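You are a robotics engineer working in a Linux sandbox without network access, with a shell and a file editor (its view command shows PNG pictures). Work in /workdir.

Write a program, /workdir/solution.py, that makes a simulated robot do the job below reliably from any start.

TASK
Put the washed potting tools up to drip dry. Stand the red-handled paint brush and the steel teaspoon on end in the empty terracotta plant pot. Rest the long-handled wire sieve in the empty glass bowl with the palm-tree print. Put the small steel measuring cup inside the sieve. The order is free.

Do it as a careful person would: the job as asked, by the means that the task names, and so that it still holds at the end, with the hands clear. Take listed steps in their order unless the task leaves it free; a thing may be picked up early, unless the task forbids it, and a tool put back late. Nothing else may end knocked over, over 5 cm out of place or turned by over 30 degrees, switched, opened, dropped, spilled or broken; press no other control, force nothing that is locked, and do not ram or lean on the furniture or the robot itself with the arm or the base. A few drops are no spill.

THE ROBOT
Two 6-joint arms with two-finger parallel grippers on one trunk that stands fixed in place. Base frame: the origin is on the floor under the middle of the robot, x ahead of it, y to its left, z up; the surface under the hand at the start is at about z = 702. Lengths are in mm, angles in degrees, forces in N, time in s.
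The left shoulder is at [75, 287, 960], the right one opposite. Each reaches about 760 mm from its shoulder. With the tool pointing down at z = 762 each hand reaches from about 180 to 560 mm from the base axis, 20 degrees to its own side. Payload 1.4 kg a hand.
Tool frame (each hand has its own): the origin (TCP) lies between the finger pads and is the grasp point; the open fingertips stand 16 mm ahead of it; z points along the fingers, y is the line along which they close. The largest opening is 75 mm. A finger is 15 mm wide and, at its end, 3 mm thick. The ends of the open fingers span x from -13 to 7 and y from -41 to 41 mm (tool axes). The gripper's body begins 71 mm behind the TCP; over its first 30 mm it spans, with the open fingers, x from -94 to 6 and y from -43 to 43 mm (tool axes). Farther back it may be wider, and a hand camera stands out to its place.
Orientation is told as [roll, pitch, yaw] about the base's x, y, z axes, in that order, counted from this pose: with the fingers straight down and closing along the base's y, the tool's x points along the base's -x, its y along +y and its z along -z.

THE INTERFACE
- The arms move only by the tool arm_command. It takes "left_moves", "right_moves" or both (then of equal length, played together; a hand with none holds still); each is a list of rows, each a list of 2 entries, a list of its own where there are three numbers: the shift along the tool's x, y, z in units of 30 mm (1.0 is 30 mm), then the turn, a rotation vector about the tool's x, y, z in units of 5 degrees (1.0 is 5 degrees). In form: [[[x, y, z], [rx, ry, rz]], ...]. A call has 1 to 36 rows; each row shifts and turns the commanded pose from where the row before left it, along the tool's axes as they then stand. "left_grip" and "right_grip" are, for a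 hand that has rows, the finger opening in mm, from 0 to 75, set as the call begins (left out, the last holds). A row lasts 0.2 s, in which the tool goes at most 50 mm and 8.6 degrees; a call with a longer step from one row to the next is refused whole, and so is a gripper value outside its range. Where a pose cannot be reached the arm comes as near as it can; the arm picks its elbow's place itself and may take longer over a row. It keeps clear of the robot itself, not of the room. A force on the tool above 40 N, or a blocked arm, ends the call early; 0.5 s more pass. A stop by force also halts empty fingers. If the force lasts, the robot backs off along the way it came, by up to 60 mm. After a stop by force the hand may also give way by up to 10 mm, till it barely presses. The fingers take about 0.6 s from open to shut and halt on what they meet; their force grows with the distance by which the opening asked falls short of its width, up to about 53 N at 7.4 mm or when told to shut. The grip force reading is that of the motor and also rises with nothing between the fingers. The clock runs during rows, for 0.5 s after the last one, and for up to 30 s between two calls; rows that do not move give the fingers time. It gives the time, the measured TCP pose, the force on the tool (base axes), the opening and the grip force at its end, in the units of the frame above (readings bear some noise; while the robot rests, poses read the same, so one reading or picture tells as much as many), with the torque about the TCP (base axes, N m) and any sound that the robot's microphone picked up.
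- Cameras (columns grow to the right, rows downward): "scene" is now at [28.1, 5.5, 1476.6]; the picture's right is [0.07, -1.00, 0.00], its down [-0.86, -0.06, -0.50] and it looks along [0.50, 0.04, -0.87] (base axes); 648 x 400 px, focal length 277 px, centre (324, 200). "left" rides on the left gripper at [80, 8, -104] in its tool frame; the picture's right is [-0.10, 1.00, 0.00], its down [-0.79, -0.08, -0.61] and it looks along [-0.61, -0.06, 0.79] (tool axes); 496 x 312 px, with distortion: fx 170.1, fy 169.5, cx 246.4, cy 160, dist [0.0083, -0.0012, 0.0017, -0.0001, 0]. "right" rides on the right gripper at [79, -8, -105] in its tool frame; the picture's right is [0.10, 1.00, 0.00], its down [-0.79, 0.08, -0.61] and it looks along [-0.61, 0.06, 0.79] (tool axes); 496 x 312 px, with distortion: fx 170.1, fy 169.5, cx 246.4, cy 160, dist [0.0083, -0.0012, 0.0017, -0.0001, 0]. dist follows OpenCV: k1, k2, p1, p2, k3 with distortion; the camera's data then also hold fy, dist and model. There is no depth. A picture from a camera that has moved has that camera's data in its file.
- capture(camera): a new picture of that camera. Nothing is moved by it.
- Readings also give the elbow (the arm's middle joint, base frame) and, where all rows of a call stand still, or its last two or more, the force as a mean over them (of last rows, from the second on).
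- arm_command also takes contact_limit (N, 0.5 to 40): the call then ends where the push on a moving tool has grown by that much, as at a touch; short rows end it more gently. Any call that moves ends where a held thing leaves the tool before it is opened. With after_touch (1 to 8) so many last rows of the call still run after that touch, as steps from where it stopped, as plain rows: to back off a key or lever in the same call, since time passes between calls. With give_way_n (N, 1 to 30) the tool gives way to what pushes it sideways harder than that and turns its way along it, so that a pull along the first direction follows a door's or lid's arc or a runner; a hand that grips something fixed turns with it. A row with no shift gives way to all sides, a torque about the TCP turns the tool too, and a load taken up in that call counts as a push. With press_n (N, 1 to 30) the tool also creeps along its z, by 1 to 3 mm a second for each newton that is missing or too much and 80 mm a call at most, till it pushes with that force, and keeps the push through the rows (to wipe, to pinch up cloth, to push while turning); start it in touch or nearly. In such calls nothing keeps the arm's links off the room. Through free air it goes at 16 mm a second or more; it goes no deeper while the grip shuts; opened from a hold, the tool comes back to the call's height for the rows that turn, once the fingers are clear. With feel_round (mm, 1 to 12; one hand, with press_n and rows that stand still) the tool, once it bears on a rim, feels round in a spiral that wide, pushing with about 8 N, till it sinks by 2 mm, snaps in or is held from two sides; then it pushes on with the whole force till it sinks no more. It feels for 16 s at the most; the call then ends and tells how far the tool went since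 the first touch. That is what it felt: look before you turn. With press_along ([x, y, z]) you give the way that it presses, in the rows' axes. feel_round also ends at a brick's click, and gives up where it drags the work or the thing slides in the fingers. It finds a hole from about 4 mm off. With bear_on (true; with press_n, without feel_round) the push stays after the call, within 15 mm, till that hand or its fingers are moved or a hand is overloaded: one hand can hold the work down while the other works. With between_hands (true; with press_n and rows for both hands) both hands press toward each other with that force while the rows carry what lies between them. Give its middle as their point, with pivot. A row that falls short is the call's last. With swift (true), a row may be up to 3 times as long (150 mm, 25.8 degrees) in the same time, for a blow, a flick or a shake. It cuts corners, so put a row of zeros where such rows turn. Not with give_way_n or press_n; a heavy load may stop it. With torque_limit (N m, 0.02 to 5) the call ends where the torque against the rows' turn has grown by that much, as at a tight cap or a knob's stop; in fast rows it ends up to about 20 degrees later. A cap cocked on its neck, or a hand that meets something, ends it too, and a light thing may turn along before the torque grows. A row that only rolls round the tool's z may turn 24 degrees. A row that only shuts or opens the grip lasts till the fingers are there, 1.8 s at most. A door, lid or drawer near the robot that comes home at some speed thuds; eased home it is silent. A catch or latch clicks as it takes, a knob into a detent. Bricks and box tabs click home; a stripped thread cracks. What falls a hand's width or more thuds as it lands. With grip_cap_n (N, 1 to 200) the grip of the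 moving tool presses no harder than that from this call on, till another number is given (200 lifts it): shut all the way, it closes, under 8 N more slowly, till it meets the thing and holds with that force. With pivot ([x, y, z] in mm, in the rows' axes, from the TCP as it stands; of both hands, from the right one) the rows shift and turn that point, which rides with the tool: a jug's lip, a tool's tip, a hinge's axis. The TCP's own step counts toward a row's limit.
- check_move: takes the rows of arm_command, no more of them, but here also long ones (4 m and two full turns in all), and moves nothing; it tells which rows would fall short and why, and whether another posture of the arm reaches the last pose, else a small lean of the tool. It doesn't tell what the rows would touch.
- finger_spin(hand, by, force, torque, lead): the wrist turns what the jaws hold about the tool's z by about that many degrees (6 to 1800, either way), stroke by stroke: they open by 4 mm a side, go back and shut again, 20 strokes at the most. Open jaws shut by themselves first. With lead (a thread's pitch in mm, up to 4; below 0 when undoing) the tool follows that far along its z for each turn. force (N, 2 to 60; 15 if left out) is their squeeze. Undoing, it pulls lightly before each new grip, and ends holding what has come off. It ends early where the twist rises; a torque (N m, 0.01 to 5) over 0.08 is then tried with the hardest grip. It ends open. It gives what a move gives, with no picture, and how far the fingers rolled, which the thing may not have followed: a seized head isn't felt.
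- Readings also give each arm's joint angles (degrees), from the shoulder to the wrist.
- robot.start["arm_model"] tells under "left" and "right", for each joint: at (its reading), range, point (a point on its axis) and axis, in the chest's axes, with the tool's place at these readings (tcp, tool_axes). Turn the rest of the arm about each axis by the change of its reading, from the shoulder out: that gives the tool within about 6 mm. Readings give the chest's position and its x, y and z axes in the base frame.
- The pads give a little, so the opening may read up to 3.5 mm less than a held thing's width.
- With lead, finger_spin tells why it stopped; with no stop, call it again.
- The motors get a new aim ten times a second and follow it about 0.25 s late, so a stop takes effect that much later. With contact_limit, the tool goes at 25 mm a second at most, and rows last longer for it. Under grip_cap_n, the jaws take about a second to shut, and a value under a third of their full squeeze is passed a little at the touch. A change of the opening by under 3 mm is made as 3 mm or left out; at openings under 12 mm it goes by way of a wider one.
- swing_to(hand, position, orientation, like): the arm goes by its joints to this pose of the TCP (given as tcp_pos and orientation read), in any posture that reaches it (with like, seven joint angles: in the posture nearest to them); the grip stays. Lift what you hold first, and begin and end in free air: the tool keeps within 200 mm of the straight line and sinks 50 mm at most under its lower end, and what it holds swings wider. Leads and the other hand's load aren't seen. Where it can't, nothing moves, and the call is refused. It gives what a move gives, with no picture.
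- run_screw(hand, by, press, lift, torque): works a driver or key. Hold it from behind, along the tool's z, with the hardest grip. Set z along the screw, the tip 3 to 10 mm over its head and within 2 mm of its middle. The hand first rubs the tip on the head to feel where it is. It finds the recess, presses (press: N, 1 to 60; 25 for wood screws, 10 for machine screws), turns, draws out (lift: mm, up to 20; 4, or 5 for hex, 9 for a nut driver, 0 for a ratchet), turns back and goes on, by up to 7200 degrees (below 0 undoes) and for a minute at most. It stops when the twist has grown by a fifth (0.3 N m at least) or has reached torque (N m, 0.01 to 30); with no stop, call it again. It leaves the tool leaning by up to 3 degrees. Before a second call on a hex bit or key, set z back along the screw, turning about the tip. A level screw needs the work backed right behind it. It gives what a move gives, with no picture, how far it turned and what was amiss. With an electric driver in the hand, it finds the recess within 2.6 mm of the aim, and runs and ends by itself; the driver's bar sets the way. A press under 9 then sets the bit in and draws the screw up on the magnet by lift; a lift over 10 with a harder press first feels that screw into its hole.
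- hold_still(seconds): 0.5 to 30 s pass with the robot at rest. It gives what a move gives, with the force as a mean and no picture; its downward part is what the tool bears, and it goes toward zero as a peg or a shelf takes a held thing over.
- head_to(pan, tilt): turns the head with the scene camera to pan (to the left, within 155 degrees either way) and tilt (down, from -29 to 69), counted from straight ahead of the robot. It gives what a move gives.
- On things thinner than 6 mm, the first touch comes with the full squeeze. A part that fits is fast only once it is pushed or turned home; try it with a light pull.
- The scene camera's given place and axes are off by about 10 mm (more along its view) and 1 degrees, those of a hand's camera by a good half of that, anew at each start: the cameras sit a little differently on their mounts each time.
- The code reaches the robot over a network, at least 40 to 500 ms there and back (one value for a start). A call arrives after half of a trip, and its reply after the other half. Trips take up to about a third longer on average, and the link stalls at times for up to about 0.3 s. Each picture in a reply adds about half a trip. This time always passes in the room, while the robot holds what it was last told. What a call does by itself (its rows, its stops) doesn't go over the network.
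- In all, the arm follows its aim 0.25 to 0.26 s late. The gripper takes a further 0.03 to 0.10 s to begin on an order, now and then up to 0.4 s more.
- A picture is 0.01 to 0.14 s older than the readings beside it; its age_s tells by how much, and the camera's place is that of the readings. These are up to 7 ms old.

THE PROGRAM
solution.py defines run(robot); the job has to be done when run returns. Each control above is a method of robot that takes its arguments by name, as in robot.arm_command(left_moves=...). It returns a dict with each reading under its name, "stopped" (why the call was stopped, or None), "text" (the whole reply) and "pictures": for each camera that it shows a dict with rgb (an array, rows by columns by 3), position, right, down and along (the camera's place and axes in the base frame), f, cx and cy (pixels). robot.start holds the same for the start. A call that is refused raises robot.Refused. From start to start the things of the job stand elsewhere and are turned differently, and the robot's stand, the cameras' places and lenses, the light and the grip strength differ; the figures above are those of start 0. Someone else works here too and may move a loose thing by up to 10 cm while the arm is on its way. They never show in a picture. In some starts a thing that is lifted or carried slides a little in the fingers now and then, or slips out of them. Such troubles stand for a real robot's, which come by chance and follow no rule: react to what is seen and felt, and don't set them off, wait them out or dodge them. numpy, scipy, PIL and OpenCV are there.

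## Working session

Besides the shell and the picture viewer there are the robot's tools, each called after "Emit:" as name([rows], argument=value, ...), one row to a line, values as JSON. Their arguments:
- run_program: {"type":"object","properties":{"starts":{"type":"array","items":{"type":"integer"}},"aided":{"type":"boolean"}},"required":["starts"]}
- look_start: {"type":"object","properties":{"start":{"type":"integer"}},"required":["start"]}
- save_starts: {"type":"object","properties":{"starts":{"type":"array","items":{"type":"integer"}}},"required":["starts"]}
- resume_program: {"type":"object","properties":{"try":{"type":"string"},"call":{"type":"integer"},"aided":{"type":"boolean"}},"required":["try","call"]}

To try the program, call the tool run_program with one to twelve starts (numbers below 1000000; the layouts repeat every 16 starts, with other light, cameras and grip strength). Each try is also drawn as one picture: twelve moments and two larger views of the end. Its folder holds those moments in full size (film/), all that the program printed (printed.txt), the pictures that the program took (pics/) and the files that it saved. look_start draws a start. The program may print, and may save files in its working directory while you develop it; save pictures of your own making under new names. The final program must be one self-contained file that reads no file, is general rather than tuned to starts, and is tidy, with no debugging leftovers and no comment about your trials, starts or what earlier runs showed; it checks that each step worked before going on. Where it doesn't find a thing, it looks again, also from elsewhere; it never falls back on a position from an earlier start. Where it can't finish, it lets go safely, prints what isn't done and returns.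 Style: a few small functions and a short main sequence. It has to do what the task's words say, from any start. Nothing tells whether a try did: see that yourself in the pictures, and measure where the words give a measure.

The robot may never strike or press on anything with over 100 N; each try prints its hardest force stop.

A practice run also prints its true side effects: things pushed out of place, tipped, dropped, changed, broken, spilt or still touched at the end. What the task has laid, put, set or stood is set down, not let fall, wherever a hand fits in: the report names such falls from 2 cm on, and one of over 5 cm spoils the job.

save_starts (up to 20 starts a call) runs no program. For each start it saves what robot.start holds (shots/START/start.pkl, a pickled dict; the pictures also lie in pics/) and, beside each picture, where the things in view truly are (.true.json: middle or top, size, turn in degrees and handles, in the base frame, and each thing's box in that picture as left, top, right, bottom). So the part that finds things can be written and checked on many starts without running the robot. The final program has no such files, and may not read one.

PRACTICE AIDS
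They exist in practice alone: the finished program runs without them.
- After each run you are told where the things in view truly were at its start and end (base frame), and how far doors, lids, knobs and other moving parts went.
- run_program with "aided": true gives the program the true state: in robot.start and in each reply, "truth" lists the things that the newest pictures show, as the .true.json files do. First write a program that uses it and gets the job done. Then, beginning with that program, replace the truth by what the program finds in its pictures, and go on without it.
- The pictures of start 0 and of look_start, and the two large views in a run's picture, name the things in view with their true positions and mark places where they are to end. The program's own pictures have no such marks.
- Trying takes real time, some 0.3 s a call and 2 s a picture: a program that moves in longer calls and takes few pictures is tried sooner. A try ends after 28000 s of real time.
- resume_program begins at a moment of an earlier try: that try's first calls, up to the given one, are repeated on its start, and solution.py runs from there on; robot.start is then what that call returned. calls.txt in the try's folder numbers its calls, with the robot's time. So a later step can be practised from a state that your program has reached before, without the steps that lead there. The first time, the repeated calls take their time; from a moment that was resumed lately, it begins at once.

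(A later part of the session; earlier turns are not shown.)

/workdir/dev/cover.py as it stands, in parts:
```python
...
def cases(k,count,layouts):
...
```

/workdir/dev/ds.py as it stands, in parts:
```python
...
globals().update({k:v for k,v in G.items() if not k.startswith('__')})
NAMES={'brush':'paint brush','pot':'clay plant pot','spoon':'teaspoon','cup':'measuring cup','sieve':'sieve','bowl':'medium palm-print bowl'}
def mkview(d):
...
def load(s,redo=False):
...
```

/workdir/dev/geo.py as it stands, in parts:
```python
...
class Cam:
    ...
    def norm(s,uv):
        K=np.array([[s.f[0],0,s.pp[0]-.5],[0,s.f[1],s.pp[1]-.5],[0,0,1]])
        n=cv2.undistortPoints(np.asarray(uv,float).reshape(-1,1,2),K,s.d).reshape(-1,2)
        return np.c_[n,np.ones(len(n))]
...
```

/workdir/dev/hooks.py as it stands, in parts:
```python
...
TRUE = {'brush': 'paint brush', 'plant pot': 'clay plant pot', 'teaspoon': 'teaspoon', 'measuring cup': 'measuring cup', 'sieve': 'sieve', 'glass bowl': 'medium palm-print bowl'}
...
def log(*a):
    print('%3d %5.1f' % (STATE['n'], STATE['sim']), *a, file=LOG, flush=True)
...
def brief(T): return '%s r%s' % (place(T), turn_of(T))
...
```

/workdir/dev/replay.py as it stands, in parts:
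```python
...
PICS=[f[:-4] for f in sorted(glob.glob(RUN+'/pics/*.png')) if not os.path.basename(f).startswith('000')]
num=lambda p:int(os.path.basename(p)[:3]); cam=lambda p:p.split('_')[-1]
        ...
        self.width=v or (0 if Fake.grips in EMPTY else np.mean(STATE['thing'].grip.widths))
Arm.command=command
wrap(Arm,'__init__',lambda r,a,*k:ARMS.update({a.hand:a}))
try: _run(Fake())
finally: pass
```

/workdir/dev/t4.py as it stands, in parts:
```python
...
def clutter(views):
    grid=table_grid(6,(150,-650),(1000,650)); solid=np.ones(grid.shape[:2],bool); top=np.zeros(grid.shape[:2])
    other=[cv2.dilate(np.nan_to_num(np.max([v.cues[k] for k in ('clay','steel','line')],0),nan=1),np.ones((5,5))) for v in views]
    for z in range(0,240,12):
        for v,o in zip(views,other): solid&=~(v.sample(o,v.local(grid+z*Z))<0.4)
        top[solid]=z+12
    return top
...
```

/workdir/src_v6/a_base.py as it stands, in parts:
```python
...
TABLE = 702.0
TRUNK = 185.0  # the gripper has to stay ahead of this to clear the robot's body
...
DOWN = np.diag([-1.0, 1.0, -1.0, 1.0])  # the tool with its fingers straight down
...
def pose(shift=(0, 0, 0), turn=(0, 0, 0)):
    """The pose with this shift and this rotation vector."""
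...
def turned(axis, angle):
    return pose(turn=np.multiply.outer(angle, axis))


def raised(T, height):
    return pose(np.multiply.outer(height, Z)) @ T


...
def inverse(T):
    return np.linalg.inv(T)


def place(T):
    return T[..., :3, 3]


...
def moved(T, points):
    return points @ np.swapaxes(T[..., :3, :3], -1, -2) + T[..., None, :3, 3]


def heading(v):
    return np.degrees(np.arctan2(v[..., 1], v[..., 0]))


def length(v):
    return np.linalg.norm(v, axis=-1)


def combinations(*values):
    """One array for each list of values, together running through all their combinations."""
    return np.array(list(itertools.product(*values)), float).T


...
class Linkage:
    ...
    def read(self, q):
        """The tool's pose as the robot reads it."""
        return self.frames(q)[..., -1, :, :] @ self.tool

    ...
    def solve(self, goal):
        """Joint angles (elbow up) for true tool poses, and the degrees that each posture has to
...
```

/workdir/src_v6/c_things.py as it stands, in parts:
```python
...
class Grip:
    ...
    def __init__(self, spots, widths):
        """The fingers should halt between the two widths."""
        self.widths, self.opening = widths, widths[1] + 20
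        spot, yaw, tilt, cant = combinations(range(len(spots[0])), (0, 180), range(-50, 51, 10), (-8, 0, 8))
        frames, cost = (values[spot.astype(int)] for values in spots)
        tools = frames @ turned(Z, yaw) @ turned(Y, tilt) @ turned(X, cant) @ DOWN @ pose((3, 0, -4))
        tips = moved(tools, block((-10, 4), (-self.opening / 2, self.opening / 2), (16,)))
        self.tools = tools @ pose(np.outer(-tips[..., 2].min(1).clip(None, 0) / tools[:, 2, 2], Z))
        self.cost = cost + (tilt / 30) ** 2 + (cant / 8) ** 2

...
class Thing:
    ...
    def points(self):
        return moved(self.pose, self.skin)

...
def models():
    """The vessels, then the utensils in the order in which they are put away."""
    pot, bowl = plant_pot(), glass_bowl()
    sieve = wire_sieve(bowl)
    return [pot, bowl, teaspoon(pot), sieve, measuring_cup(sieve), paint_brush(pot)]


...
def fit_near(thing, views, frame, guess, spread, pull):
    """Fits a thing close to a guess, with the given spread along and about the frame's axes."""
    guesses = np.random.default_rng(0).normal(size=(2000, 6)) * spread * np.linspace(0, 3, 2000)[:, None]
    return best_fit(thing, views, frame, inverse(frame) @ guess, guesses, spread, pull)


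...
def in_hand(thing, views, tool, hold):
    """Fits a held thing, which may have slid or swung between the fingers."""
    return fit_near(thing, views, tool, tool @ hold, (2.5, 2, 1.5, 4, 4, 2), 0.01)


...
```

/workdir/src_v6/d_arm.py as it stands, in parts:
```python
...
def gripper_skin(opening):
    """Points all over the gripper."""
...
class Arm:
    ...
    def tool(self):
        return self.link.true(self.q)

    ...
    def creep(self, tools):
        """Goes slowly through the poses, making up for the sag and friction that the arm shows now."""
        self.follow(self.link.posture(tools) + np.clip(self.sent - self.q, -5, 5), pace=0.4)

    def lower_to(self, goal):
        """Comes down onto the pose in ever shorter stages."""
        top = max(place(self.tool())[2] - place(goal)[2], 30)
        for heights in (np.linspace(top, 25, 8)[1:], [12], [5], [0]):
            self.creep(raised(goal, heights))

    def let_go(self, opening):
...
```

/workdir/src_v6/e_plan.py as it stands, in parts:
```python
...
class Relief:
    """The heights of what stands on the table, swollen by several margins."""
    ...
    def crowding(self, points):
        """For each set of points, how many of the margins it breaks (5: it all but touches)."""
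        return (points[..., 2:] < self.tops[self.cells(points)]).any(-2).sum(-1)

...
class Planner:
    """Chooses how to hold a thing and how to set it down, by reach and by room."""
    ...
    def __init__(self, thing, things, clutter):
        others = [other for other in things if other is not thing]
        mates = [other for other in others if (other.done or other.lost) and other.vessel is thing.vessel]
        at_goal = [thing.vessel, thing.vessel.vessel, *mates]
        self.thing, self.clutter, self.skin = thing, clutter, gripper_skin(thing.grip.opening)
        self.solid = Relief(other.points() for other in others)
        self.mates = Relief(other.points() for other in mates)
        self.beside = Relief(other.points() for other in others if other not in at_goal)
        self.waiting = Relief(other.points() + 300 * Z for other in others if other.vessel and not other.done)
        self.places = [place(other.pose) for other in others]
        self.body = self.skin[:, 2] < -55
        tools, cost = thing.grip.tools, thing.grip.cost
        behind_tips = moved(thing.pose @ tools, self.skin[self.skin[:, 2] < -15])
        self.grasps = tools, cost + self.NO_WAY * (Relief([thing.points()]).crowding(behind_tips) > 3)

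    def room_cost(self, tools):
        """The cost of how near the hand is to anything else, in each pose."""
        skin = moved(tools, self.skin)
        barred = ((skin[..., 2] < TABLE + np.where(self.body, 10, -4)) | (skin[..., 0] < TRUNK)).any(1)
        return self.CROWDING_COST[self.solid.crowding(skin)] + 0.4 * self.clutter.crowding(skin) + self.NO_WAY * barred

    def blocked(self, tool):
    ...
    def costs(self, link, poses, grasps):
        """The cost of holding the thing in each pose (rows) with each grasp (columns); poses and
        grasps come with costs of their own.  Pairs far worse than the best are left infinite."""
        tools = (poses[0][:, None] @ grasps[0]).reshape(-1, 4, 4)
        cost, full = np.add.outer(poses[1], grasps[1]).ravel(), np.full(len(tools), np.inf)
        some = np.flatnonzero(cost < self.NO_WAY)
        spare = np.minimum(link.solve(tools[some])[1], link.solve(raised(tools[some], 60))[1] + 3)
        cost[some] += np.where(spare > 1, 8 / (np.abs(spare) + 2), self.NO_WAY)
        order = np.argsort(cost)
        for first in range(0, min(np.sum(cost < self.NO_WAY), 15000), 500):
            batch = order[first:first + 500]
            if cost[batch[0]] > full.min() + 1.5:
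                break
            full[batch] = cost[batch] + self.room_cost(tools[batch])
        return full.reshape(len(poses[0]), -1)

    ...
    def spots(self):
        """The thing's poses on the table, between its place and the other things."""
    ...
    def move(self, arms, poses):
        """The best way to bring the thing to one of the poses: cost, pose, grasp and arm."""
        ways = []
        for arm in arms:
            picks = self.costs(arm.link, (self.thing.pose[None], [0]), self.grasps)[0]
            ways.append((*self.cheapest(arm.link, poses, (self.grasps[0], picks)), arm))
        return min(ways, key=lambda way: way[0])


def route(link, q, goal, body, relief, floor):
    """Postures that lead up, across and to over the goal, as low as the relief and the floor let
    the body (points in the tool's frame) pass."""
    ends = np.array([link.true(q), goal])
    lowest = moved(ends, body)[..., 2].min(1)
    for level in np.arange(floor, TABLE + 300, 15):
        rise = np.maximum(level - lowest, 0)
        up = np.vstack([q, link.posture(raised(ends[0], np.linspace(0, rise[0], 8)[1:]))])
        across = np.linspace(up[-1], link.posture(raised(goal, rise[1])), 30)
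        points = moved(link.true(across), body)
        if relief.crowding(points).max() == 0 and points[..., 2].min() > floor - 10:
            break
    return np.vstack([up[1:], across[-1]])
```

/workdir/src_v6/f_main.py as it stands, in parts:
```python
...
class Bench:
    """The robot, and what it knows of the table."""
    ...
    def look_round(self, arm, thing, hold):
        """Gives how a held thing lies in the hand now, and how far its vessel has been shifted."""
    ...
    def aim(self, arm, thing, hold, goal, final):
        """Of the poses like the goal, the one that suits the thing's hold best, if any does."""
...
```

```bash
cd /workdir && python - <<'E'
s=open('dev/replay.py').read()
s=s.replace("Arm.command=command\n","""Arm.command=command
def pair(): return len(PICS)>1 and cam(PICS[0])=='scene' and cam(PICS[1])!='scene' and num(PICS[1])==num(PICS[0])+1
def line_up(self,arm,thing,hold,goal,final):
    while pair():
        hold,shift=self.look_round(arm,thing,hold); log('    hold',brief(hold)); goal=self.aim(arm,thing,hold,goal,final)
    return hold,goal
Bench.line_up=line_up
""")
open('dev/replay.py','w').write(s)
E
time python dev/replay.py 027_start117 1 2>&1 | grep -v 'lowered\|grip\|plan teasp' | awk '$1>=146' | cut -c1-200 | head -70
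```

```text
A step failed: the fingers did not take the teaspoon properly
146   0.0 table glass bowl q0.19 (0.11/1.00 0.19/0.89 0.29/0.66 0.19/0.92) mid [657.9   8.2 746.5] yaw -0 tilt 0
146   0.0 table teaspoon q0.33 (0.29/1.00 0.32/1.00 0.37/1.00 0.34/1.00) mid [555.6  13.1 709. ] yaw 106 tilt 0
146   0.0 table sieve q0.12 (0.13/1.00 0.05/0.96 0.24/0.89 0.06/0.95) mid [627.3  50.5 747.5] yaw 142 tilt 5
146   0.0 vessel sieve q0.23 (0.16/1.00 0.28/0.91 0.24/0.83 0.24/0.94) mid [614.4  44.7 766.5] yaw 138 tilt 5
146   0.0 plan measuring cup right cost 4.3 grasp x113 tilt -50 cant 0 cam +1 q [ 26.  38. 118.  -2.  48. -62.] -> [ 21.  57.  56.  35.  78. -37.] [652.8 -15.8 747.9]
150   0.0 nudge measuring cup q0.30 (0.30/0.82 0.30/0.96) mid [377.1  20.  728. ] yaw -85 tilt 0
150   0.0 shift measuring cup 2
157   0.0 nudge measuring cup q0.25 (0.29/0.76 0.11/0.20) mid [382.2  22.  728. ] yaw -89 tilt 0
157   0.0 shift measuring cup 11
160   0.0 hand measuring cup q0.31 (0.34/0.74 0.15/0.16) mid [376.3  17.7 768. ] yaw -90 tilt 2
160   0.0     hold change [1.4 0.2 0.6] r[ 3.9 -1.6 -0.6]
160   0.0 nudge sieve q0.12 (0.22/1.00 -0.00/0.76) mid [612.3  43.6 766.8] yaw 137 tilt 5
160   0.0 shift sieve 4
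163   0.0 hand measuring cup q0.02 (0.01/0.50 0.05/0.16) mid [613.3 -46.9 869. ] yaw -124 tilt 17
163   0.0     hold change [-0.4 -0.1 -0.2] r[-0.3 -0.3 -0.1]
163   0.0 nudge sieve q0.11 (0.21/0.80 0.02/0.92) mid [613.   43.6 766.4] yaw 137 tilt 5
163   0.0 shift sieve 2
163   0.0     hold [-55.7   2.3 112.5] r[167.3   1.9 -58.3]
163   0.0 aim True [ 1.3 -0.7 -1. ] r[ 0.2  1.8 -0.6] at [651.4 -16.8 747.3] spare 11.6
166   0.0 hand measuring cup q0.09 (0.14/0.31 0.04/0.22) mid [653.5 -59.8 825.1] yaw -132 tilt 22
166   0.0     hold change [-0.4 -0.5 -0.1] r[ 3.7 -5.1  2.2]
166   0.0 nudge sieve q0.13 (0.21/0.81 0.05/0.81) mid [613.7  43.1 766. ] yaw 137 tilt 6
166   0.0 shift sieve 2
166   0.0     hold [-65.7  -7.6 106.9] r[172.2   6.9 -51.5]
166   0.0 aim True [1.3 1.1 2.8] r[ 0.3  5.8 -0.5] at [651.8 -17.6 750.4] spare 14.7
169   0.0 hand measuring cup q0.01 (0.00/0.00 0.02/0.22) mid [666.7 -60.6 843.8] yaw -125 tilt 42
169   0.0     hold change [0. 0. 0.] r[ 0. -0.  0.]
169   0.0 nudge sieve q0.19 (0.21/0.82 0.10/0.18) mid [613.4  43.5 766.1] yaw 137 tilt 5
169   0.0 level sieve q0.20 (0.17/0.81 0.34/0.19) mid [618.8  40.9 765.8] yaw 137 tilt 6
169   0.0 shift sieve 1
169   0.0     hold [-65.7  -7.6 106.9] r[172.2   6.9 -51.5]
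169   0.0 aim True [-0.3 -0.5  0.1] r[-0.1 -0.1  0.1] at [651.5 -17.1 750.4] spare 13.9
175   0.0 !! missing sieve 0.03/0.79
178   0.0 hand measuring cup q0.17 (0.23/0.30 0.18/0.18) mid [674.4 -68.1 866. ] yaw -116 tilt 34
178   0.0     hold change [-0.5 -1.4  2.2] r[-5.5 -9.4 -3.5]
178   0.0 nudge sieve q0.13 (0.12/0.82 0.13/0.57) mid [617.7  22.8 759.1] yaw 142 tilt 13
178   0.0 level sieve q0.22 (0.22/0.82 0.23/0.49) mid [610.7  12.4 768. ] yaw 152 tilt 4
178   0.0 !! shift sieve 76
178   0.0     hold [-82.7   5.2  97. ] r[171.4  -0.9 -36.6]
178   0.0 aim True [ 9.8 11.7 -2.1] r[ 2.5 -0.4 -8.8] at [655.9 -31.9 751.3] spare 12.6
181   0.0 hand measuring cup q0.20 (0.24/0.43 0.13/0.15) mid [661.7 -75.  847.5] yaw -105 tilt 27
181   0.0     hold change [ 0.1 -0.5  0.5] r[ 1.7  1.3 -1.9]
181   0.0 nudge sieve q0.22 (0.20/0.81 0.25/0.66) mid [612.3  11.  768.5] yaw 152 tilt 3
181   0.0 shift sieve 3
181   0.0     hold [-80.3   4.6  99.4] r[172.9  -3.1 -39. ]
181   0.0 aim True [-0.1 13.5 -1.9] r[ 3.5 -0.   0.7] at [666.  -41.1 751.6] spare 15.3
191   0.0 !! missing measuring cup -0.02/1.00
191   0.0 !! missing glass bowl -0.02/1.00
200   0.0 table glass bowl q0.13 (0.07/1.00 0.21/0.88 0.16/0.83 0.10/1.00) mid [659.7 -16.7 746.5] yaw 3 tilt 0
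200   0.0 table sieve q0.12 (0.19/1.00 0.07/0.66 0.05/0.91 0.17/0.55) mid [624.8  22.6 735.7] yaw 150 tilt 9
200   0.0 vessel sieve q0.19 (0.24/1.00 0.12/0.55 0.15/0.89 0.25/0.55) mid [608.9  15.2 762.9] yaw 151 tilt 5
200   0.0 table measuring cup q0.08 (0.05/1.00 0.07/0.86 0.08/1.00 0.12/0.59) mid [534.2  -9.1 728. ] yaw -80 tilt 0
200   0.0 vessel measuring cup q0.13 (0.14/1.00 0.15/0.97 0.08/0.62 0.14/0.95) mid [653.2 -74.  780.4] yaw -119 tilt 20
209   0.0 table glass bowl q0.16 (0.11/1.00 0.15/0.86 0.29/0.63 0.14/0.91) mid [656.5 -11.3 746.5] yaw 4 tilt 0
209   0.0 table sieve q0.13 (0.18/1.00 0.06/0.96 0.20/0.89 0.06/0.96) mid [604.7  18.6 747.4] yaw 153 tilt 4
209   0.0 vessel sieve q0.20 (0.16/1.00 0.24/0.95 0.14/0.83 0.25/0.95) mid [599.5  20.1 768.3] yaw 152 tilt 5
209   0.0 table measuring cup q0.08 (0.08/1.00 -0.02/1.00 0.14/1.00 0.13/1.00) mid [583.1  33.9 728. ] yaw 154 tilt 0
209   0.0 vessel measuring cup q0.12 (0.12/1.00 0.13/0.64 0.11/0.59 0.13/1.00) mid [653.3 -64.2 787.4] yaw -116 tilt 23
241   0.0 table glass bowl q0.17 (0.10/1.00 0.11/0.34 0.10/0.83 0.00/0.00) mid [656.4 -14.6 746.5] yaw -2 tilt 0
241   0.0 plan brush right cost 0.4 grasp x-33 tilt 10 cant -0 cam +1 q [ 29.  56.  85.  42. 101. -51.] -> [  5.  45.  91. -20. 106.   6.] [ 675.9 -292.1  818.3]
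245   0.0 nudge brush q0.50 (0.41/0.80 0.59/0.82) mid [ 420.7 -208.5  710.5] yaw -102 tilt 0
245   0.0 shift brush 2
252   0.0 nudge brush q0.48 (0.34/0.41 0.60/0.45) mid [ 420.6 -209.   710.5] yaw -103 tilt 0
252   0.0 shift brush 1
255   0.0 hand brush q0.44 (0.29/0.43 0.58/0.45) mid [ 417.  -212.   750.8] yaw -103 tilt 1
255   0.0     hold change [0.4 0.2 0.1] r[ 0.7 -1.8  0.4]
255   0.0 nudge plant pot q0.14 (0.03/0.09 0.80/0.10) mid [ 632.8 -285.1  763.9] yaw 4 tilt 0
255   0.0 shift plant pot 2
259   0.0 hand brush q0.44 (0.37/0.61 0.52/0.45) mid [ 661.6 -274.3  980.7] yaw -163 tilt 68
real	1m13.418s
user	1m14.904s
sys	0m4.680s
```

```bash
cd /workdir && ls -d runs/*/fits.pkl | cut -d/ -f2 | cut -d_ -f1 | uniq -c | tr '\n' ' '; cat > dev/handstat.py <<'E'
import glob,re,numpy as np,collections
R=collections.defaultdict(list)
for f in sorted(glob.glob('/workdir/runs/0*/log.txt')):
    run=f.split('/')[-2]
    if int(run[:3])<14: continue
    L=open(f).read().split('\n')
    for a,b in zip(L,L[1:]):
        m=re.match(r'\s*(\d+)\s+\S+ hand (.*) q(\S+) \((.*?)\).*TRUE d\[(.*?)\]',a); n=re.search(r'hold change \[(.*?)\] r\[(.*?)\]',b)
        if m and n:
            R[m[2]].append((float(m[3]),np.linalg.norm(np.array(n[1].split(),float)),np.linalg.norm(np.array(n[2].split(),float)),np.linalg.norm(np.array(m[5].split(),float)),run,m[1],m[4]))
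for k,v in R.items():
    A=np.array([x[:4] for x in v]); print(k,len(A))
    for lo,hi in zip([-1,.05,.1,.15,.2,.25,.3],[.05,.1,.15,.2,.25,.3,1]):
        s=A[(A[:,0]>=lo)&(A[:,0]<hi)]
        if len(s): print('  q %.2f..%.2f n%3d shift med %.1f max %.1f  turn med %.1f p90 %.1f max %.1f  err med %.1f p90 %.1f max %.1f'%(lo,hi,len(s),np.median(s[:,1]),s[:,1].max(),np.median(s[:,2]),np.percentile(s[:,2],90),s[:,2].max(),np.median(s[:,3]),np.percentile(s[:,3],90),s[:,3].max()))
    for x in v:
        if x[2]>9 or x[1]>9: print('     q%.2f shift %.0f turn %.0f err %.0f'%x[:4],*x[4:])
E
python dev/handstat.py
```

```text
      2 005       4 006       6 007       8 012       8 013      10 014       4 015       4 016       3 017       1 018      10 019       1 020      10 021       6 022       3 024       1 025       2 026       2 028 teaspoon 150
  q -1.00..0.05 n  6 shift med 1.2 max 2.3  turn med 1.0 p90 4.1 max 5.8  err med 7.4 p90 10.9 max 12.6
  q 0.05..0.10 n  5 shift med 2.8 max 7.2  turn med 7.7 p90 12.6 max 15.1  err med 4.8 p90 7.2 max 7.4
  q 0.15..0.20 n  5 shift med 4.7 max 10.1  turn med 6.0 p90 8.2 max 8.6  err med 2.4 p90 4.8 max 5.5
  q 0.20..0.25 n 11 shift med 1.7 max 4.1  turn med 3.0 p90 5.8 max 6.2  err med 4.5 p90 5.9 max 8.6
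  q 0.25..0.30 n 10 shift med 3.1 max 5.0  turn med 3.4 p90 5.4 max 12.8  err med 4.8 p90 7.5 max 7.6
  q 0.30..1.00 n113 shift med 1.8 max 8.9  turn med 2.7 p90 6.3 max 15.8  err med 3.1 p90 6.8 max 13.5
     q0.34 shift 2 turn 10 err 10 014_start43 51 0.43/0.16 0.31/0.56
     q0.06 shift 3 turn 15 err 7 014_start46 57 0.20/0.10 0.04/0.48
     q0.57 shift 4 turn 10 err 7 014_start51 51 0.51/0.46 0.62/0.51
     q0.19 shift 10 turn 8 err 2 019_start50 59 0.24/0.71 0.12/0.59
     q0.43 shift 5 turn 16 err 3 019_start56 150 0.44/0.28 0.42/0.59
     q0.25 shift 3 turn 13 err 6 021_start64 87 0.18/0.61 0.33/0.53
     q0.37 shift 3 turn 10 err 11 021_start75 51 0.39/0.19 0.36/0.52
     q0.63 shift 2 turn 12 err 3 028_start115 51 0.54/0.36 0.69/0.66
sieve 130
  q 0.10..0.15 n  3 shift med 3.2 max 3.5  turn med 4.1 p90 8.3 max 9.3  err med 19.5 p90 47.4 max 54.4
  q 0.15..0.20 n  1 shift med 0.4 max 0.4  turn med 0.6 p90 0.6 max 0.6  err med 15.4 p90 15.4 max 15.4
  q 0.20..0.25 n  2 shift med 2.7 max 4.7  turn med 2.7 p90 4.3 max 4.7  err med 13.8 p90 15.2 max 15.5
  q 0.25..0.30 n 21 shift med 1.2 max 10.1  turn med 0.9 p90 5.8 max 15.0  err med 11.5 p90 13.2 max 23.3
  q 0.30..1.00 n103 shift med 1.4 max 5.7  turn med 1.8 p90 5.0 max 9.1  err med 10.7 p90 14.5 max 19.8
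     q0.35 shift 1 turn 9 err 10 019_start50 107 0.23/0.51 0.48/0.47
     q0.26 shift 10 turn 6 err 23 021_start69 125 0.09/0.46 0.47/0.39
     q0.29 shift 4 turn 15 err 12 022_start74 143 0.20/0.35 0.36/0.41
     q0.11 shift 2 turn 9 err 19 024_start80 198 0.33/0.03 0.39/0.14
measuring cup 145
  q 0.05..0.10 n 26 shift med 0.7 max 2.8  turn med 2.1 p90 4.6 max 8.0  err med 5.5 p90 11.0 max 19.5
  q 0.10..0.15 n 20 shift med 1.3 max 4.3  turn med 2.6 p90 4.1 max 9.2  err med 4.0 p90 7.4 max 11.0
  q 0.15..0.20 n  5 shift med 1.2 max 1.7  turn med 1.6 p90 3.9 max 4.9  err med 3.9 p90 7.9 max 8.3
  q 0.20..0.25 n 10 shift med 2.8 max 4.7  turn med 2.3 p90 6.9 max 7.4  err med 5.5 p90 14.1 max 15.5
  q 0.25..0.30 n 12 shift med 2.2 max 5.3  turn med 3.8 p90 5.6 max 6.5  err med 2.7 p90 4.0 max 6.2
  q 0.30..1.00 n 72 shift med 1.4 max 6.2  turn med 2.5 p90 5.7 max 12.3  err med 3.3 p90 7.1 max 15.8
     q0.11 shift 1 turn 9 err 11 016_start35 91 0.12/0.61 0.06/0.16
     q0.55 shift 3 turn 12 err 16 021_start66 123 0.00/0.00 0.71/0.46
brush 110
  q 0.10..0.15 n  2 shift med 3.7 max 3.9  turn med 4.7 p90 5.8 max 6.0  err med 6.6 p90 6.8 max 6.9
  q 0.15..0.20 n  6 shift med 2.4 max 7.5  turn med 4.2 p90 6.7 max 8.3  err med 5.7 p90 7.6 max 8.6
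  q 0.20..0.25 n  2 shift med 1.8 max 2.5  turn med 3.3 p90 4.0 max 4.2  err med 5.4 p90 5.9 max 6.0
  q 0.25..0.30 n  2 shift med 0.9 max 1.2  turn med 1.0 p90 1.2 max 1.3  err med 4.4 p90 5.8 max 6.2
  q 0.30..1.00 n 98 shift med 1.4 max 5.8  turn med 1.9 p90 5.4 max 8.8  err med 4.0 p90 7.1 max 9.7
```

```bash
cd /workdir/dev && cat > handstat2.py <<'E'
from ds import *
import re,collections
M={m.name:m for m in models()}
TRUE = {'brush': 'paint brush', 'teaspoon': 'teaspoon', 'measuring cup': 'measuring cup', 'sieve': 'sieve'}
R=collections.defaultdict(list)
for f in sorted(glob.glob('/workdir/runs/0*/fits.pkl')):
    run=f.split('/')[-2]
    if int(run[:3])<14: continue
    g=re.search(r'gauge \[(.*?)\]',open(f.replace('fits.pkl','log.txt')).read())
    if not g: continue
    g=np.array(g[1].split(),float)
    try: F,_=pickle.load(open(f,'rb'))
    except Exception as e: continue
    for label,name,r,views,a,truth in F:
        if label!='hand' or TRUE[name] not in truth or name=='sieve': continue
        th=M[name]; mid=((th.skin.min(0)+th.skin.max(0))/2)[None]; t=truth[TRUE[name]]
        err=lambda P:(length(moved(P,mid)[0]-t['centre']-g),abs((heading(P[:3,0])-t['yaw']+180)%360-180))
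        R[name].append((r[1],*err(a[0]@a[1]),*err(r[0])))
for k,v in R.items():
    A=np.array(v); print(k)
    for lo,hi in zip([-1,.08,.12,.16,.22,.3],[.08,.12,.16,.22,.3,1]):
        s=A[(A[:,0]>=lo)&(A[:,0]<hi)]
        if len(s): print('  q %.2f..%.2f n%3d  guess %.1f/%.1f  found %.1f/%.1f  yaw %.1f -> %.1f  best gain %.1f worst %.1f'%(lo,hi,len(s),s[:,1].mean(),s[:,1].max(),s[:,3].mean(),s[:,3].max(),s[:,2].mean(),s[:,4].mean(),(s[:,1]-s[:,3]).max(),(s[:,1]-s[:,3]).min()))
E
time python handstat2.py
```

```text
teaspoon
  q -1.00..0.08 n 10  guess 6.2/12.6  found 6.5/12.6  yaw 4.4 -> 8.3  best gain 2.4 worst -3.1
  q 0.08..0.12 n  1  guess 2.9/2.9  found 7.4/7.4  yaw 3.1 -> 15.3  best gain -4.5 worst -4.5
  q 0.12..0.16 n  1  guess 2.6/2.6  found 0.8/0.8  yaw 23.5 -> 17.2  best gain 1.8 worst 1.8
  q 0.16..0.22 n  8  guess 5.3/8.5  found 4.0/6.0  yaw 9.7 -> 9.4  best gain 6.9 worst -1.6
  q 0.22..0.30 n 18  guess 4.6/9.8  found 4.2/8.7  yaw 3.9 -> 4.9  best gain 2.7 worst -1.8
  q 0.30..1.00 n112  guess 3.8/13.9  found 3.8/13.4  yaw 1.4 -> 1.8  best gain 5.4 worst -6.1
measuring cup
  q -1.00..0.08 n 15  guess 7.0/13.9  found 6.7/13.5  yaw 1.1 -> 1.3  best gain 7.1 worst -1.9
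  q 0.08..0.12 n 28  guess 5.3/14.9  found 5.1/19.5  yaw 0.9 -> 2.0  best gain 9.0 worst -7.9
  q 0.12..0.16 n  4  guess 4.8/10.7  found 5.7/10.9  yaw 1.1 -> 1.3  best gain -0.2 worst -1.8
  q 0.16..0.22 n  9  guess 9.7/28.3  found 9.9/35.1  yaw 2.7 -> 3.2  best gain 6.7 worst -6.7
  q 0.22..0.30 n 18  guess 3.8/8.9  found 3.1/6.2  yaw 1.4 -> 1.2  best gain 4.2 worst -4.2
  q 0.30..1.00 n 71  guess 4.2/23.2  found 4.4/25.1  yaw 1.4 -> 1.4  best gain 10.4 worst -12.2
brush
  q 0.12..0.16 n  5  guess 5.5/9.0  found 6.6/8.6  yaw 2.9 -> 4.5  best gain 0.7 worst -3.5
  q 0.16..0.22 n  4  guess 3.5/5.1  found 4.8/5.9  yaw 2.0 -> 1.6  best gain 0.2 worst -2.7
  q 0.22..0.30 n  3  guess 4.4/5.3  found 5.0/6.2  yaw 3.2 -> 2.5  best gain 0.3 worst -1.2
  q 0.30..1.00 n 98  guess 4.3/10.6  found 4.3/9.7  yaw 1.6 -> 1.7  best gain 3.4 worst -4.2
real	0m4.610s
user	0m1.275s
sys	0m2.250s
```

```bash
cd /workdir && python - <<'E'
def sub(f,a,b):
    s=open(f).read(); assert s.count(a)==1,(f,a,s.count(a)); open(f,'w').write(s.replace(a,b))
c,d,e,m='src/c_things.py','src/d_arm.py','src/e_plan.py','src/f_main.py'
sub(c,'''    """Fits a held thing, which may have slid or swung between the fingers."""
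    return fit_near(thing, views, tool, tool @ hold, (2.5, 2, 1.5, 4, 4, 2), 0.01)
''','''    """Fits a held thing, which may have slid or swung between the fingers.  The old hold stands if
    the thing shows too faintly, as steel does in front of steel."""
    found, quality = fit_near(thing, views, tool, tool @ hold, (2.5, 2, 1.5, 4, 4, 2), 0.01)
    return found if quality > 0.7 * thing.least else tool @ hold, quality
''')
sub(c,'''        self.widths, self.opening = widths, widths[1] + 20
''','''        self.spots, self.widths, self.opening = spots[0], widths, widths[1] + 20
''')
sub(d,'''    def lower_to(self, goal):
        """Comes down onto the pose in ever shorter stages."""
        top = max(place(self.tool())[2] - place(goal)[2], 30)
        for heights in (np.linspace(top, 25, 8)[1:], [12], [5], [0]):
            self.creep(raised(goal, heights))
''','''    def lower_to(self, goal, slope=Z):
        """Comes down onto the pose in ever shorter stages; slope is the way back for each mm up."""
        top = max(place(self.tool())[2] - place(goal)[2], 30)
        for heights in (np.linspace(top, 25, 8)[1:], [12], [5], [0]):
            self.creep(pose(np.outer(heights, slope)) @ goal)
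''')
sub(e,'''        self.solid = Relief(other.points() for other in others)
''','''        self.others = np.concatenate([other.points() for other in others])
        self.solid = Relief([self.others])
''')
sub(e,'''    def room_cost(self, tools):
        """The cost of how near the hand is to anything else, in each pose."""
        skin = moved(tools, self.skin)
        barred = ((skin[..., 2] < TABLE + np.where(self.body, 10, -4)) | (skin[..., 0] < TRUNK)).any(1)
        return self.CROWDING_COST[self.solid.crowding(skin)] + 0.4 * self.clutter.crowding(skin) + self.NO_WAY * barred
''','''    def reach_cost(self, link, tools):
        """The cost of how near the arm is to its limits, in each pose and a little above it."""
        spare = np.minimum(link.solve(tools)[1], link.solve(raised(tools, 60))[1] + 3)
        return np.where(spare > 1, 8 / (np.abs(spare) + 2), self.NO_WAY)

    def bounds_cost(self, tools):
        """The cost of how near the hand is to the table, the robot and the clutter, in each pose."""
        skin = moved(tools, self.skin)
        barred = ((skin[..., 2] < TABLE + np.where(self.body, 10, -4)) | (skin[..., 0] < TRUNK)).any(1)
        return 0.4 * self.clutter.crowding(skin) + self.NO_WAY * barred

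    def room_cost(self, tools):
        """The cost of how near the hand is to anything else, in each pose."""
        return self.CROWDING_COST[self.solid.crowding(moved(tools, self.skin))] + self.bounds_cost(tools)
''')
sub(e,'''        spare = np.minimum(link.solve(tools[some])[1], link.solve(raised(tools[some], 60))[1] + 3)
        cost[some] += np.where(spare > 1, 8 / (np.abs(spare) + 2), self.NO_WAY)
''','''        cost[some] += self.reach_cost(link, tools[some])
''')
open('/tmp/e_tail.txt','w').write('')
E
sed -n 1,60p src/e_plan.py
```

```text
# ------------------------------------------------------------------ planning

class Relief:
    """The heights of what stands on the table, swollen by several margins."""
    LOW, SIZE, STEP, MARGINS = np.array([0, -900]), (400, 600), 3, (3, 6, 9, 15, 24)

    def __init__(self, point_sets):
        points, top = np.concatenate([np.zeros((1, 3)), *point_sets]), np.zeros(self.SIZE, np.float32)
        np.maximum.at(top, self.cells(points), points[:, 2])
        disks = [cv2.getStructuringElement(cv2.MORPH_ELLIPSE, (2 * m // self.STEP + 1,) * 2) for m in self.MARGINS]
        self.tops = np.stack([cv2.dilate(top, disk) + m for disk, m in zip(disks, self.MARGINS)], -1)

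    def cells(self, points):
        cells = ((points[..., :2] - self.LOW) / self.STEP).astype(int).clip(0, np.subtract(self.SIZE, 1))
        return cells[..., 0], cells[..., 1]

    def crowding(self, points):
        """For each set of points, how many of the margins it breaks (5: it all but touches)."""
        return (points[..., 2:] < self.tops[self.cells(points)]).any(-2).sum(-1)

    def overlap(self, points):
        """For each set of points, how far it sinks into the relief."""
        return (self.tops[self.cells(points)][..., 0] - points[..., 2]).max(-1).clip(0)

    def buries(self, points):
        """Whether a good part of the points lies inside the relief."""
        return np.mean(points[:, 2] < self.tops[self.cells(points)][:, 0]) > 0.25


class Planner:
    """Chooses how to hold a thing and how to set it down, by reach and by room."""
    NO_WAY = 30
    CROWDING_COST = np.array([0, 0.2, 0.7, 1.5, 3, NO_WAY])

    def __init__(self, thing, things, clutter):
        others = [other for other in things if other is not thing]
        mates = [other for other in others if (other.done or other.lost) and other.vessel is thing.vessel]
        at_goal = [thing.vessel, thing.vessel.vessel, *mates]
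        self.thing, self.clutter, self.skin = thing, clutter, gripper_skin(thing.grip.opening)
        self.others = np.concatenate([other.points() for other in others])
        self.solid = Relief([self.others])
        self.mates = Relief(other.points() for other in mates)
        self.beside = Relief(other.points() for other in others if other not in at_goal)
        self.waiting = Relief(other.points() + 300 * Z for other in others if other.vessel and not other.done)
        self.places = [place(other.pose) for other in others]
        self.body = self.skin[:, 2] < -55
        tools, cost = thing.grip.tools, thing.grip.cost
        behind_tips = moved(thing.pose @ tools, self.skin[self.skin[:, 2] < -15])
        self.grasps = tools, cost + self.NO_WAY * (Relief([thing.points()]).crowding(behind_tips) > 3)

    def reach_cost(self, link, tools):
        """The cost of how near the arm is to its limits, in each pose and a little above it."""
        spare = np.minimum(link.solve(tools)[1], link.solve(raised(tools, 60))[1] + 3)
        return np.where(spare > 1, 8 / (np.abs(spare) + 2), self.NO_WAY)

    def bounds_cost(self, tools):
        """The cost of how near the hand is to the table, the robot and the clutter, in each pose."""
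        skin = moved(tools, self.skin)
```

```bash
cd /workdir && python - <<'E'
def sub(f,a,b):
    s=open(f).read(); assert s.count(a)==1,(f,a,s.count(a)); open(f,'w').write(s.replace(a,b))
c,d,e,m='src/c_things.py','src/d_arm.py','src/e_plan.py','src/f_main.py'
sub(e,'''    def bounds_cost(self, tools):
        """The cost of how near the hand is to the table, the robot and the clutter, in each pose."""
        skin = moved(tools, self.skin)
''','''    def bounds_cost(self, skin):
        """The cost of how near the hand is to the table, the robot and the clutter, by its points."""
''')
sub(e,'''        return self.CROWDING_COST[self.solid.crowding(moved(tools, self.skin))] + self.bounds_cost(tools)
''','''        skin = moved(tools, self.skin)
        return self.CROWDING_COST[self.solid.crowding(skin)] + self.bounds_cost(skin)
''')
sub(e,'''        return min(ways, key=lambda way: way[0])

''','''        return min(ways, key=lambda way: way[0])

    def strokes(self):
        """Strokes with which the shut fingertips rake a flat thing out from beside or under another:
        the tool's poses at their starts and ends (two rows), and their costs."""
        sides = np.concatenate([grip.spots @ turned(Z, side) @ pose(-grip.opening / 2 * X)
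                                for grip in self.thing.grips for side in (90, -90)])
        side, veer, lean, roll = combinations(range(len(sides)), (-30, 0, 30), (0, 15, 30, 45), range(0, 360, 30))
        frames, skin = self.thing.pose @ sides[side.astype(int)], gripper_skin(0)
        starts = frames @ turned(Z, veer) @ turned(Y, lean) @ turned(Z, roll) @ DOWN @ pose((3, 0, -16))
        starts = raised(starts, TABLE - moved(starts, skin)[..., 2].min(1))
        tools = np.array([starts, pose(70 * frames[:, :3, 0]) @ starts])
        room = cKDTree(self.others).query(moved(tools, skin), distance_upper_bound=25)[0].min((0, 2))
        before, after = cKDTree(self.others[:, :2]).query(place(tools)[..., :2])[0]
        cost = lean / 30 + 50 / room.clip(1, 25) + 150 / (after + 5) + self.NO_WAY * ((room < 9) | (after < before + 15))
        return tools, cost + np.max([self.bounds_cost(points) for points in moved(tools, skin)], 0)

    def stroke(self, arms):
        """The best of those strokes: cost, its start and end in the thing's frame, and arm."""
        tools, cost = self.strokes()
        costs = np.array([cost + self.reach_cost(arm.link, tools).max(0) for arm in arms])
        arm, best = np.unravel_index(costs.argmin(), costs.shape)
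        return costs[arm, best], inverse(self.thing.pose) @ tools[:, best], arms[arm]

''')
E
cat > dev/cover5.py <<'E'
"""Does raking free a flat thing that can't be picked?  cover5.py index count"""
from cover import *
k,count=int(sys.argv[1]),int(sys.argv[2]); tot=none=fixed=0
def pick(th,M,arms):
    best=np.inf
    for g in th.grips:
        th.grip=g; p=Planner(th,M,Relief([])); best=min(best,*(p.costs(a.link,(th.pose[None],[0]),p.grasps).min() for a in arms))
    th.grip=th.grips[0]; return best
def push(th,rel):
    a,b=place(th.pose@rel@pose((-3,0,16))); c,rho=(12,42) if k==2 else (25,58)
    for t in np.linspace(0,1,70):
        x,y,_=moved(inverse(th.pose),(a+t*(b-a))[None])[0]; lo,hi=th.skin[:,0].min(),th.skin[:,0].max()
        if t==0: s=np.sign(y)
        if not lo<x<hi: break
        half=np.abs(th.skin[np.abs(th.skin[:,0]-x)<4,1]).max()+4; d=half-s*y
        if d>0:
            u=x-c; v=-s*d*rho**2/(rho**2+u*u); w=v*u/rho**2
            th.pose=th.pose@pose((c,v,0),(0,0,np.degrees(w)))@pose((-c,0,0))
for s,th,M,arms in cases(k,count,range(16)):
    tot+=1
    if pick(th,M,arms)<30: continue
    none+=1; line='%2d %s yaw %4.0f bowl %.0f pot %.0f'%(s,place(th.pose)[:2].round(),heading(th.pose[:3,0]),length((place(th.pose)-place(M[1].pose))[:2]),length((place(th.pose)-place(M[0].pose))[:2]))
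    for _ in range(4):
        t0=time.time(); p=Planner(th,M,Relief([])); cost,rel,arm=p.stroke(arms); T=th.pose@rel[0]
        room=cKDTree(p.others).query(moved(T,gripper_skin(0)))[0].min()
        line+=' | %s %.1f x%.0f lean %.0f cant %.0f room %.0f'%(arm.hand[0],cost,rel[0][0,3],np.degrees(np.arccos(min(1,-T[2,2]))),np.degrees(np.arcsin(T[2,1])),room)
        if cost>=30: line+=' STUCK'; break
        push(th,rel); c=pick(th,M,arms); line+=' pick %.0f'%c
        if c<30: fixed+=1; break
    if not line.endswith('STUCK') or k!=2: print(line,flush=True); continue
    print(line,'  alone: pick %.0f'%pick(th,[M[0],M[1],th],arms),'stroke %.0f'%Planner(th,[M[0],M[1],th],Relief([])).stroke(arms)[0],flush=True)
print(th.name,tot,'no pick',none,'fixed',fixed)
E
cd dev && time python cover5.py 2 10
```

```text
 0 [466.  15.] yaw   65 bowl 85 pot 309 | l 45.8 x49 lean 15 cant -13 room 6 STUCK   alone: pick 5 stroke 5
 1 [515. -71.] yaw   90 bowl 59 pot 213 | l 37.3 x-58 lean 30 cant 0 room 16 STUCK   alone: pick 30 stroke 37
 1 [491.   1.] yaw   81 bowl 94 pot 284 | l 8.0 x-22 lean 45 cant -45 room 12 pick 1
 2 [451.  83.] yaw   83 bowl 77 pot 243 | l 51.2 x55 lean 30 cant 30 room 5 STUCK   alone: pick 30 stroke 6
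 2 [430.  54.] yaw   98 bowl 90 pot 217 | l 8.1 x-28 lean 45 cant 45 room 11 pick 0
 2 [437. 150.] yaw   69 bowl 130 pot 311 | l 40.9 x-20 lean 15 cant 13 room 7 STUCK   alone: pick 0 stroke 4
 4 [491.  -9.] yaw  105 bowl 80 pot 202 | l 8.3 x-54 lean 30 cant 14 room 11 pick 2
 4 [492.  21.] yaw   98 bowl 81 pot 232 | r 39.9 x-58 lean 45 cant 45 room 9 STUCK   alone: pick 30 stroke 6
 5 [573.   2.] yaw  105 bowl 97 pot 300 | l 6.1 x50 lean 30 cant -26 room 18 pick 1
 5 [582.   1.] yaw  114 bowl 88 pot 297 | l 6.3 x50 lean 30 cant -26 room 16 pick 2
 5 [584. -28.] yaw  106 bowl 90 pot 269 | r 5.7 x-56 lean 30 cant 26 room 19 pick 1
 5 [593.  13.] yaw   92 bowl 78 pot 307 | r 7.6 x-58 lean 45 cant 45 room 14 pick 3
 5 [601. -16.] yaw  102 bowl 71 pot 276 | r 6.7 x-58 lean 45 cant 45 room 18 pick 2
 6 [482.  15.] yaw  -92 bowl 89 pot 241 | r 39.3 x-22 lean 30 cant -30 room 8 STUCK   alone: pick 4 stroke 5
 6 [337.  57.] yaw  -90 bowl 240 pot 338 | l 46.4 x45 lean 0 cant 0 room 4 STUCK   alone: pick 0 stroke 3
 6 [480.  91.] yaw -103 bowl 128 pot 316 | l 40.3 x5 lean 15 cant 15 room 8 STUCK   alone: pick 0 stroke 3
 7 [530. -43.] yaw   99 bowl 91 pot 252 | r 8.3 x-28 lean 45 cant 45 room 11 pick 1
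 7 [543.  -1.] yaw   75 bowl 91 pot 295 | r 43.5 x-56 lean 30 cant 30 room 5 STUCK   alone: pick 31 stroke 5
 8 [580. -21.] yaw   79 bowl 93 pot 212 | r 6.5 x-27 lean 30 cant 26 room 15 pick 1
 9 [488. -26.] yaw   76 bowl 86 pot 166 | l 7.1 x-50 lean 15 cant 15 room 17 pick 1
 9 [375.  99.] yaw  103 bowl 218 pot 324 | r 39.1 x45 lean 45 cant -38 room 12 STUCK   alone: pick 0 stroke 3
 9 [498.  13.] yaw  117 bowl 73 pot 203 | l 42.4 x52 lean 30 cant -14 room 6 STUCK   alone: pick 30 stroke 6
 9 [489. -29.] yaw   94 bowl 86 pot 163 | l 8.3 x-51 lean 15 cant 13 room 12 pick 1
 9 [358. -19.] yaw   54 bowl 212 pot 238 | r 40.2 x14 lean 15 cant -13 room 7 STUCK   alone: pick 0 stroke 3
10 [530. -67.] yaw  -75 bowl 112 pot 163 | r 7.1 x-28 lean 30 cant 26 room 13 pick 1
10 [531. -86.] yaw  -94 bowl 123 pot 144 | l 7.7 x42 lean 30 cant 26 room 21 pick 0
10 [547.  77.] yaw -110 bowl 106 pot 306 | l 57.0 x8 lean 30 cant -26 room 4 STUCK   alone: pick 1 stroke 4
10 [527. -26.] yaw  -97 bowl 96 pot 204 | r 7.6 x45 lean 30 cant 26 room 11 pick 1
11 [319.  32.] yaw   71 bowl 203 pot 346 | l 46.4 x-52 lean 0 cant 0 room 4 STUCK   alone: pick 0 stroke 3
12 [436.  47.] yaw   65 bowl 96 pot 253 | r 8.4 x-58 lean 30 cant -30 room 11 pick 1
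13 [529.  64.] yaw  -96 bowl 111 pot 335 | l 50.3 x5 lean 15 cant 15 room 3 STUCK   alone: pick 0 stroke 4
13 [557.  39.] yaw -110 bowl 74 pot 307 | l 61.9 x3 lean 30 cant 26 room 2 STUCK   alone: pick 31 stroke 6
14 [361.  -1.] yaw  -71 bowl 215 pot 177 | l 45.2 x8 lean 0 cant 0 room 4 STUCK   alone: pick 0 stroke 3
14 [498.  85.] yaw  -81 bowl 80 pot 211 | l 41.1 x-27 lean 30 cant -26 room 10 STUCK   alone: pick 1 stroke 5
14 [495.  30.] yaw  -75 bowl 78 pot 155 | r 43.0 x-52 lean 30 cant -26 room 5 STUCK   alone: pick 30 stroke 6
15 [438.  -6.] yaw  -87 bowl 82 pot 238 | l 43.0 x45 lean 30 cant 26 room 5 STUCK   alone: pick 30 stroke 6
15 [437.  -5.] yaw  -80 bowl 83 pot 239 | r 42.8 x13 lean 45 cant 45 room 6 STUCK   alone: pick 30 stroke 5
teaspoon 160 no pick 37 fixed 16
real	2m26.881s
user	2m21.688s
sys	0m4.906s
```

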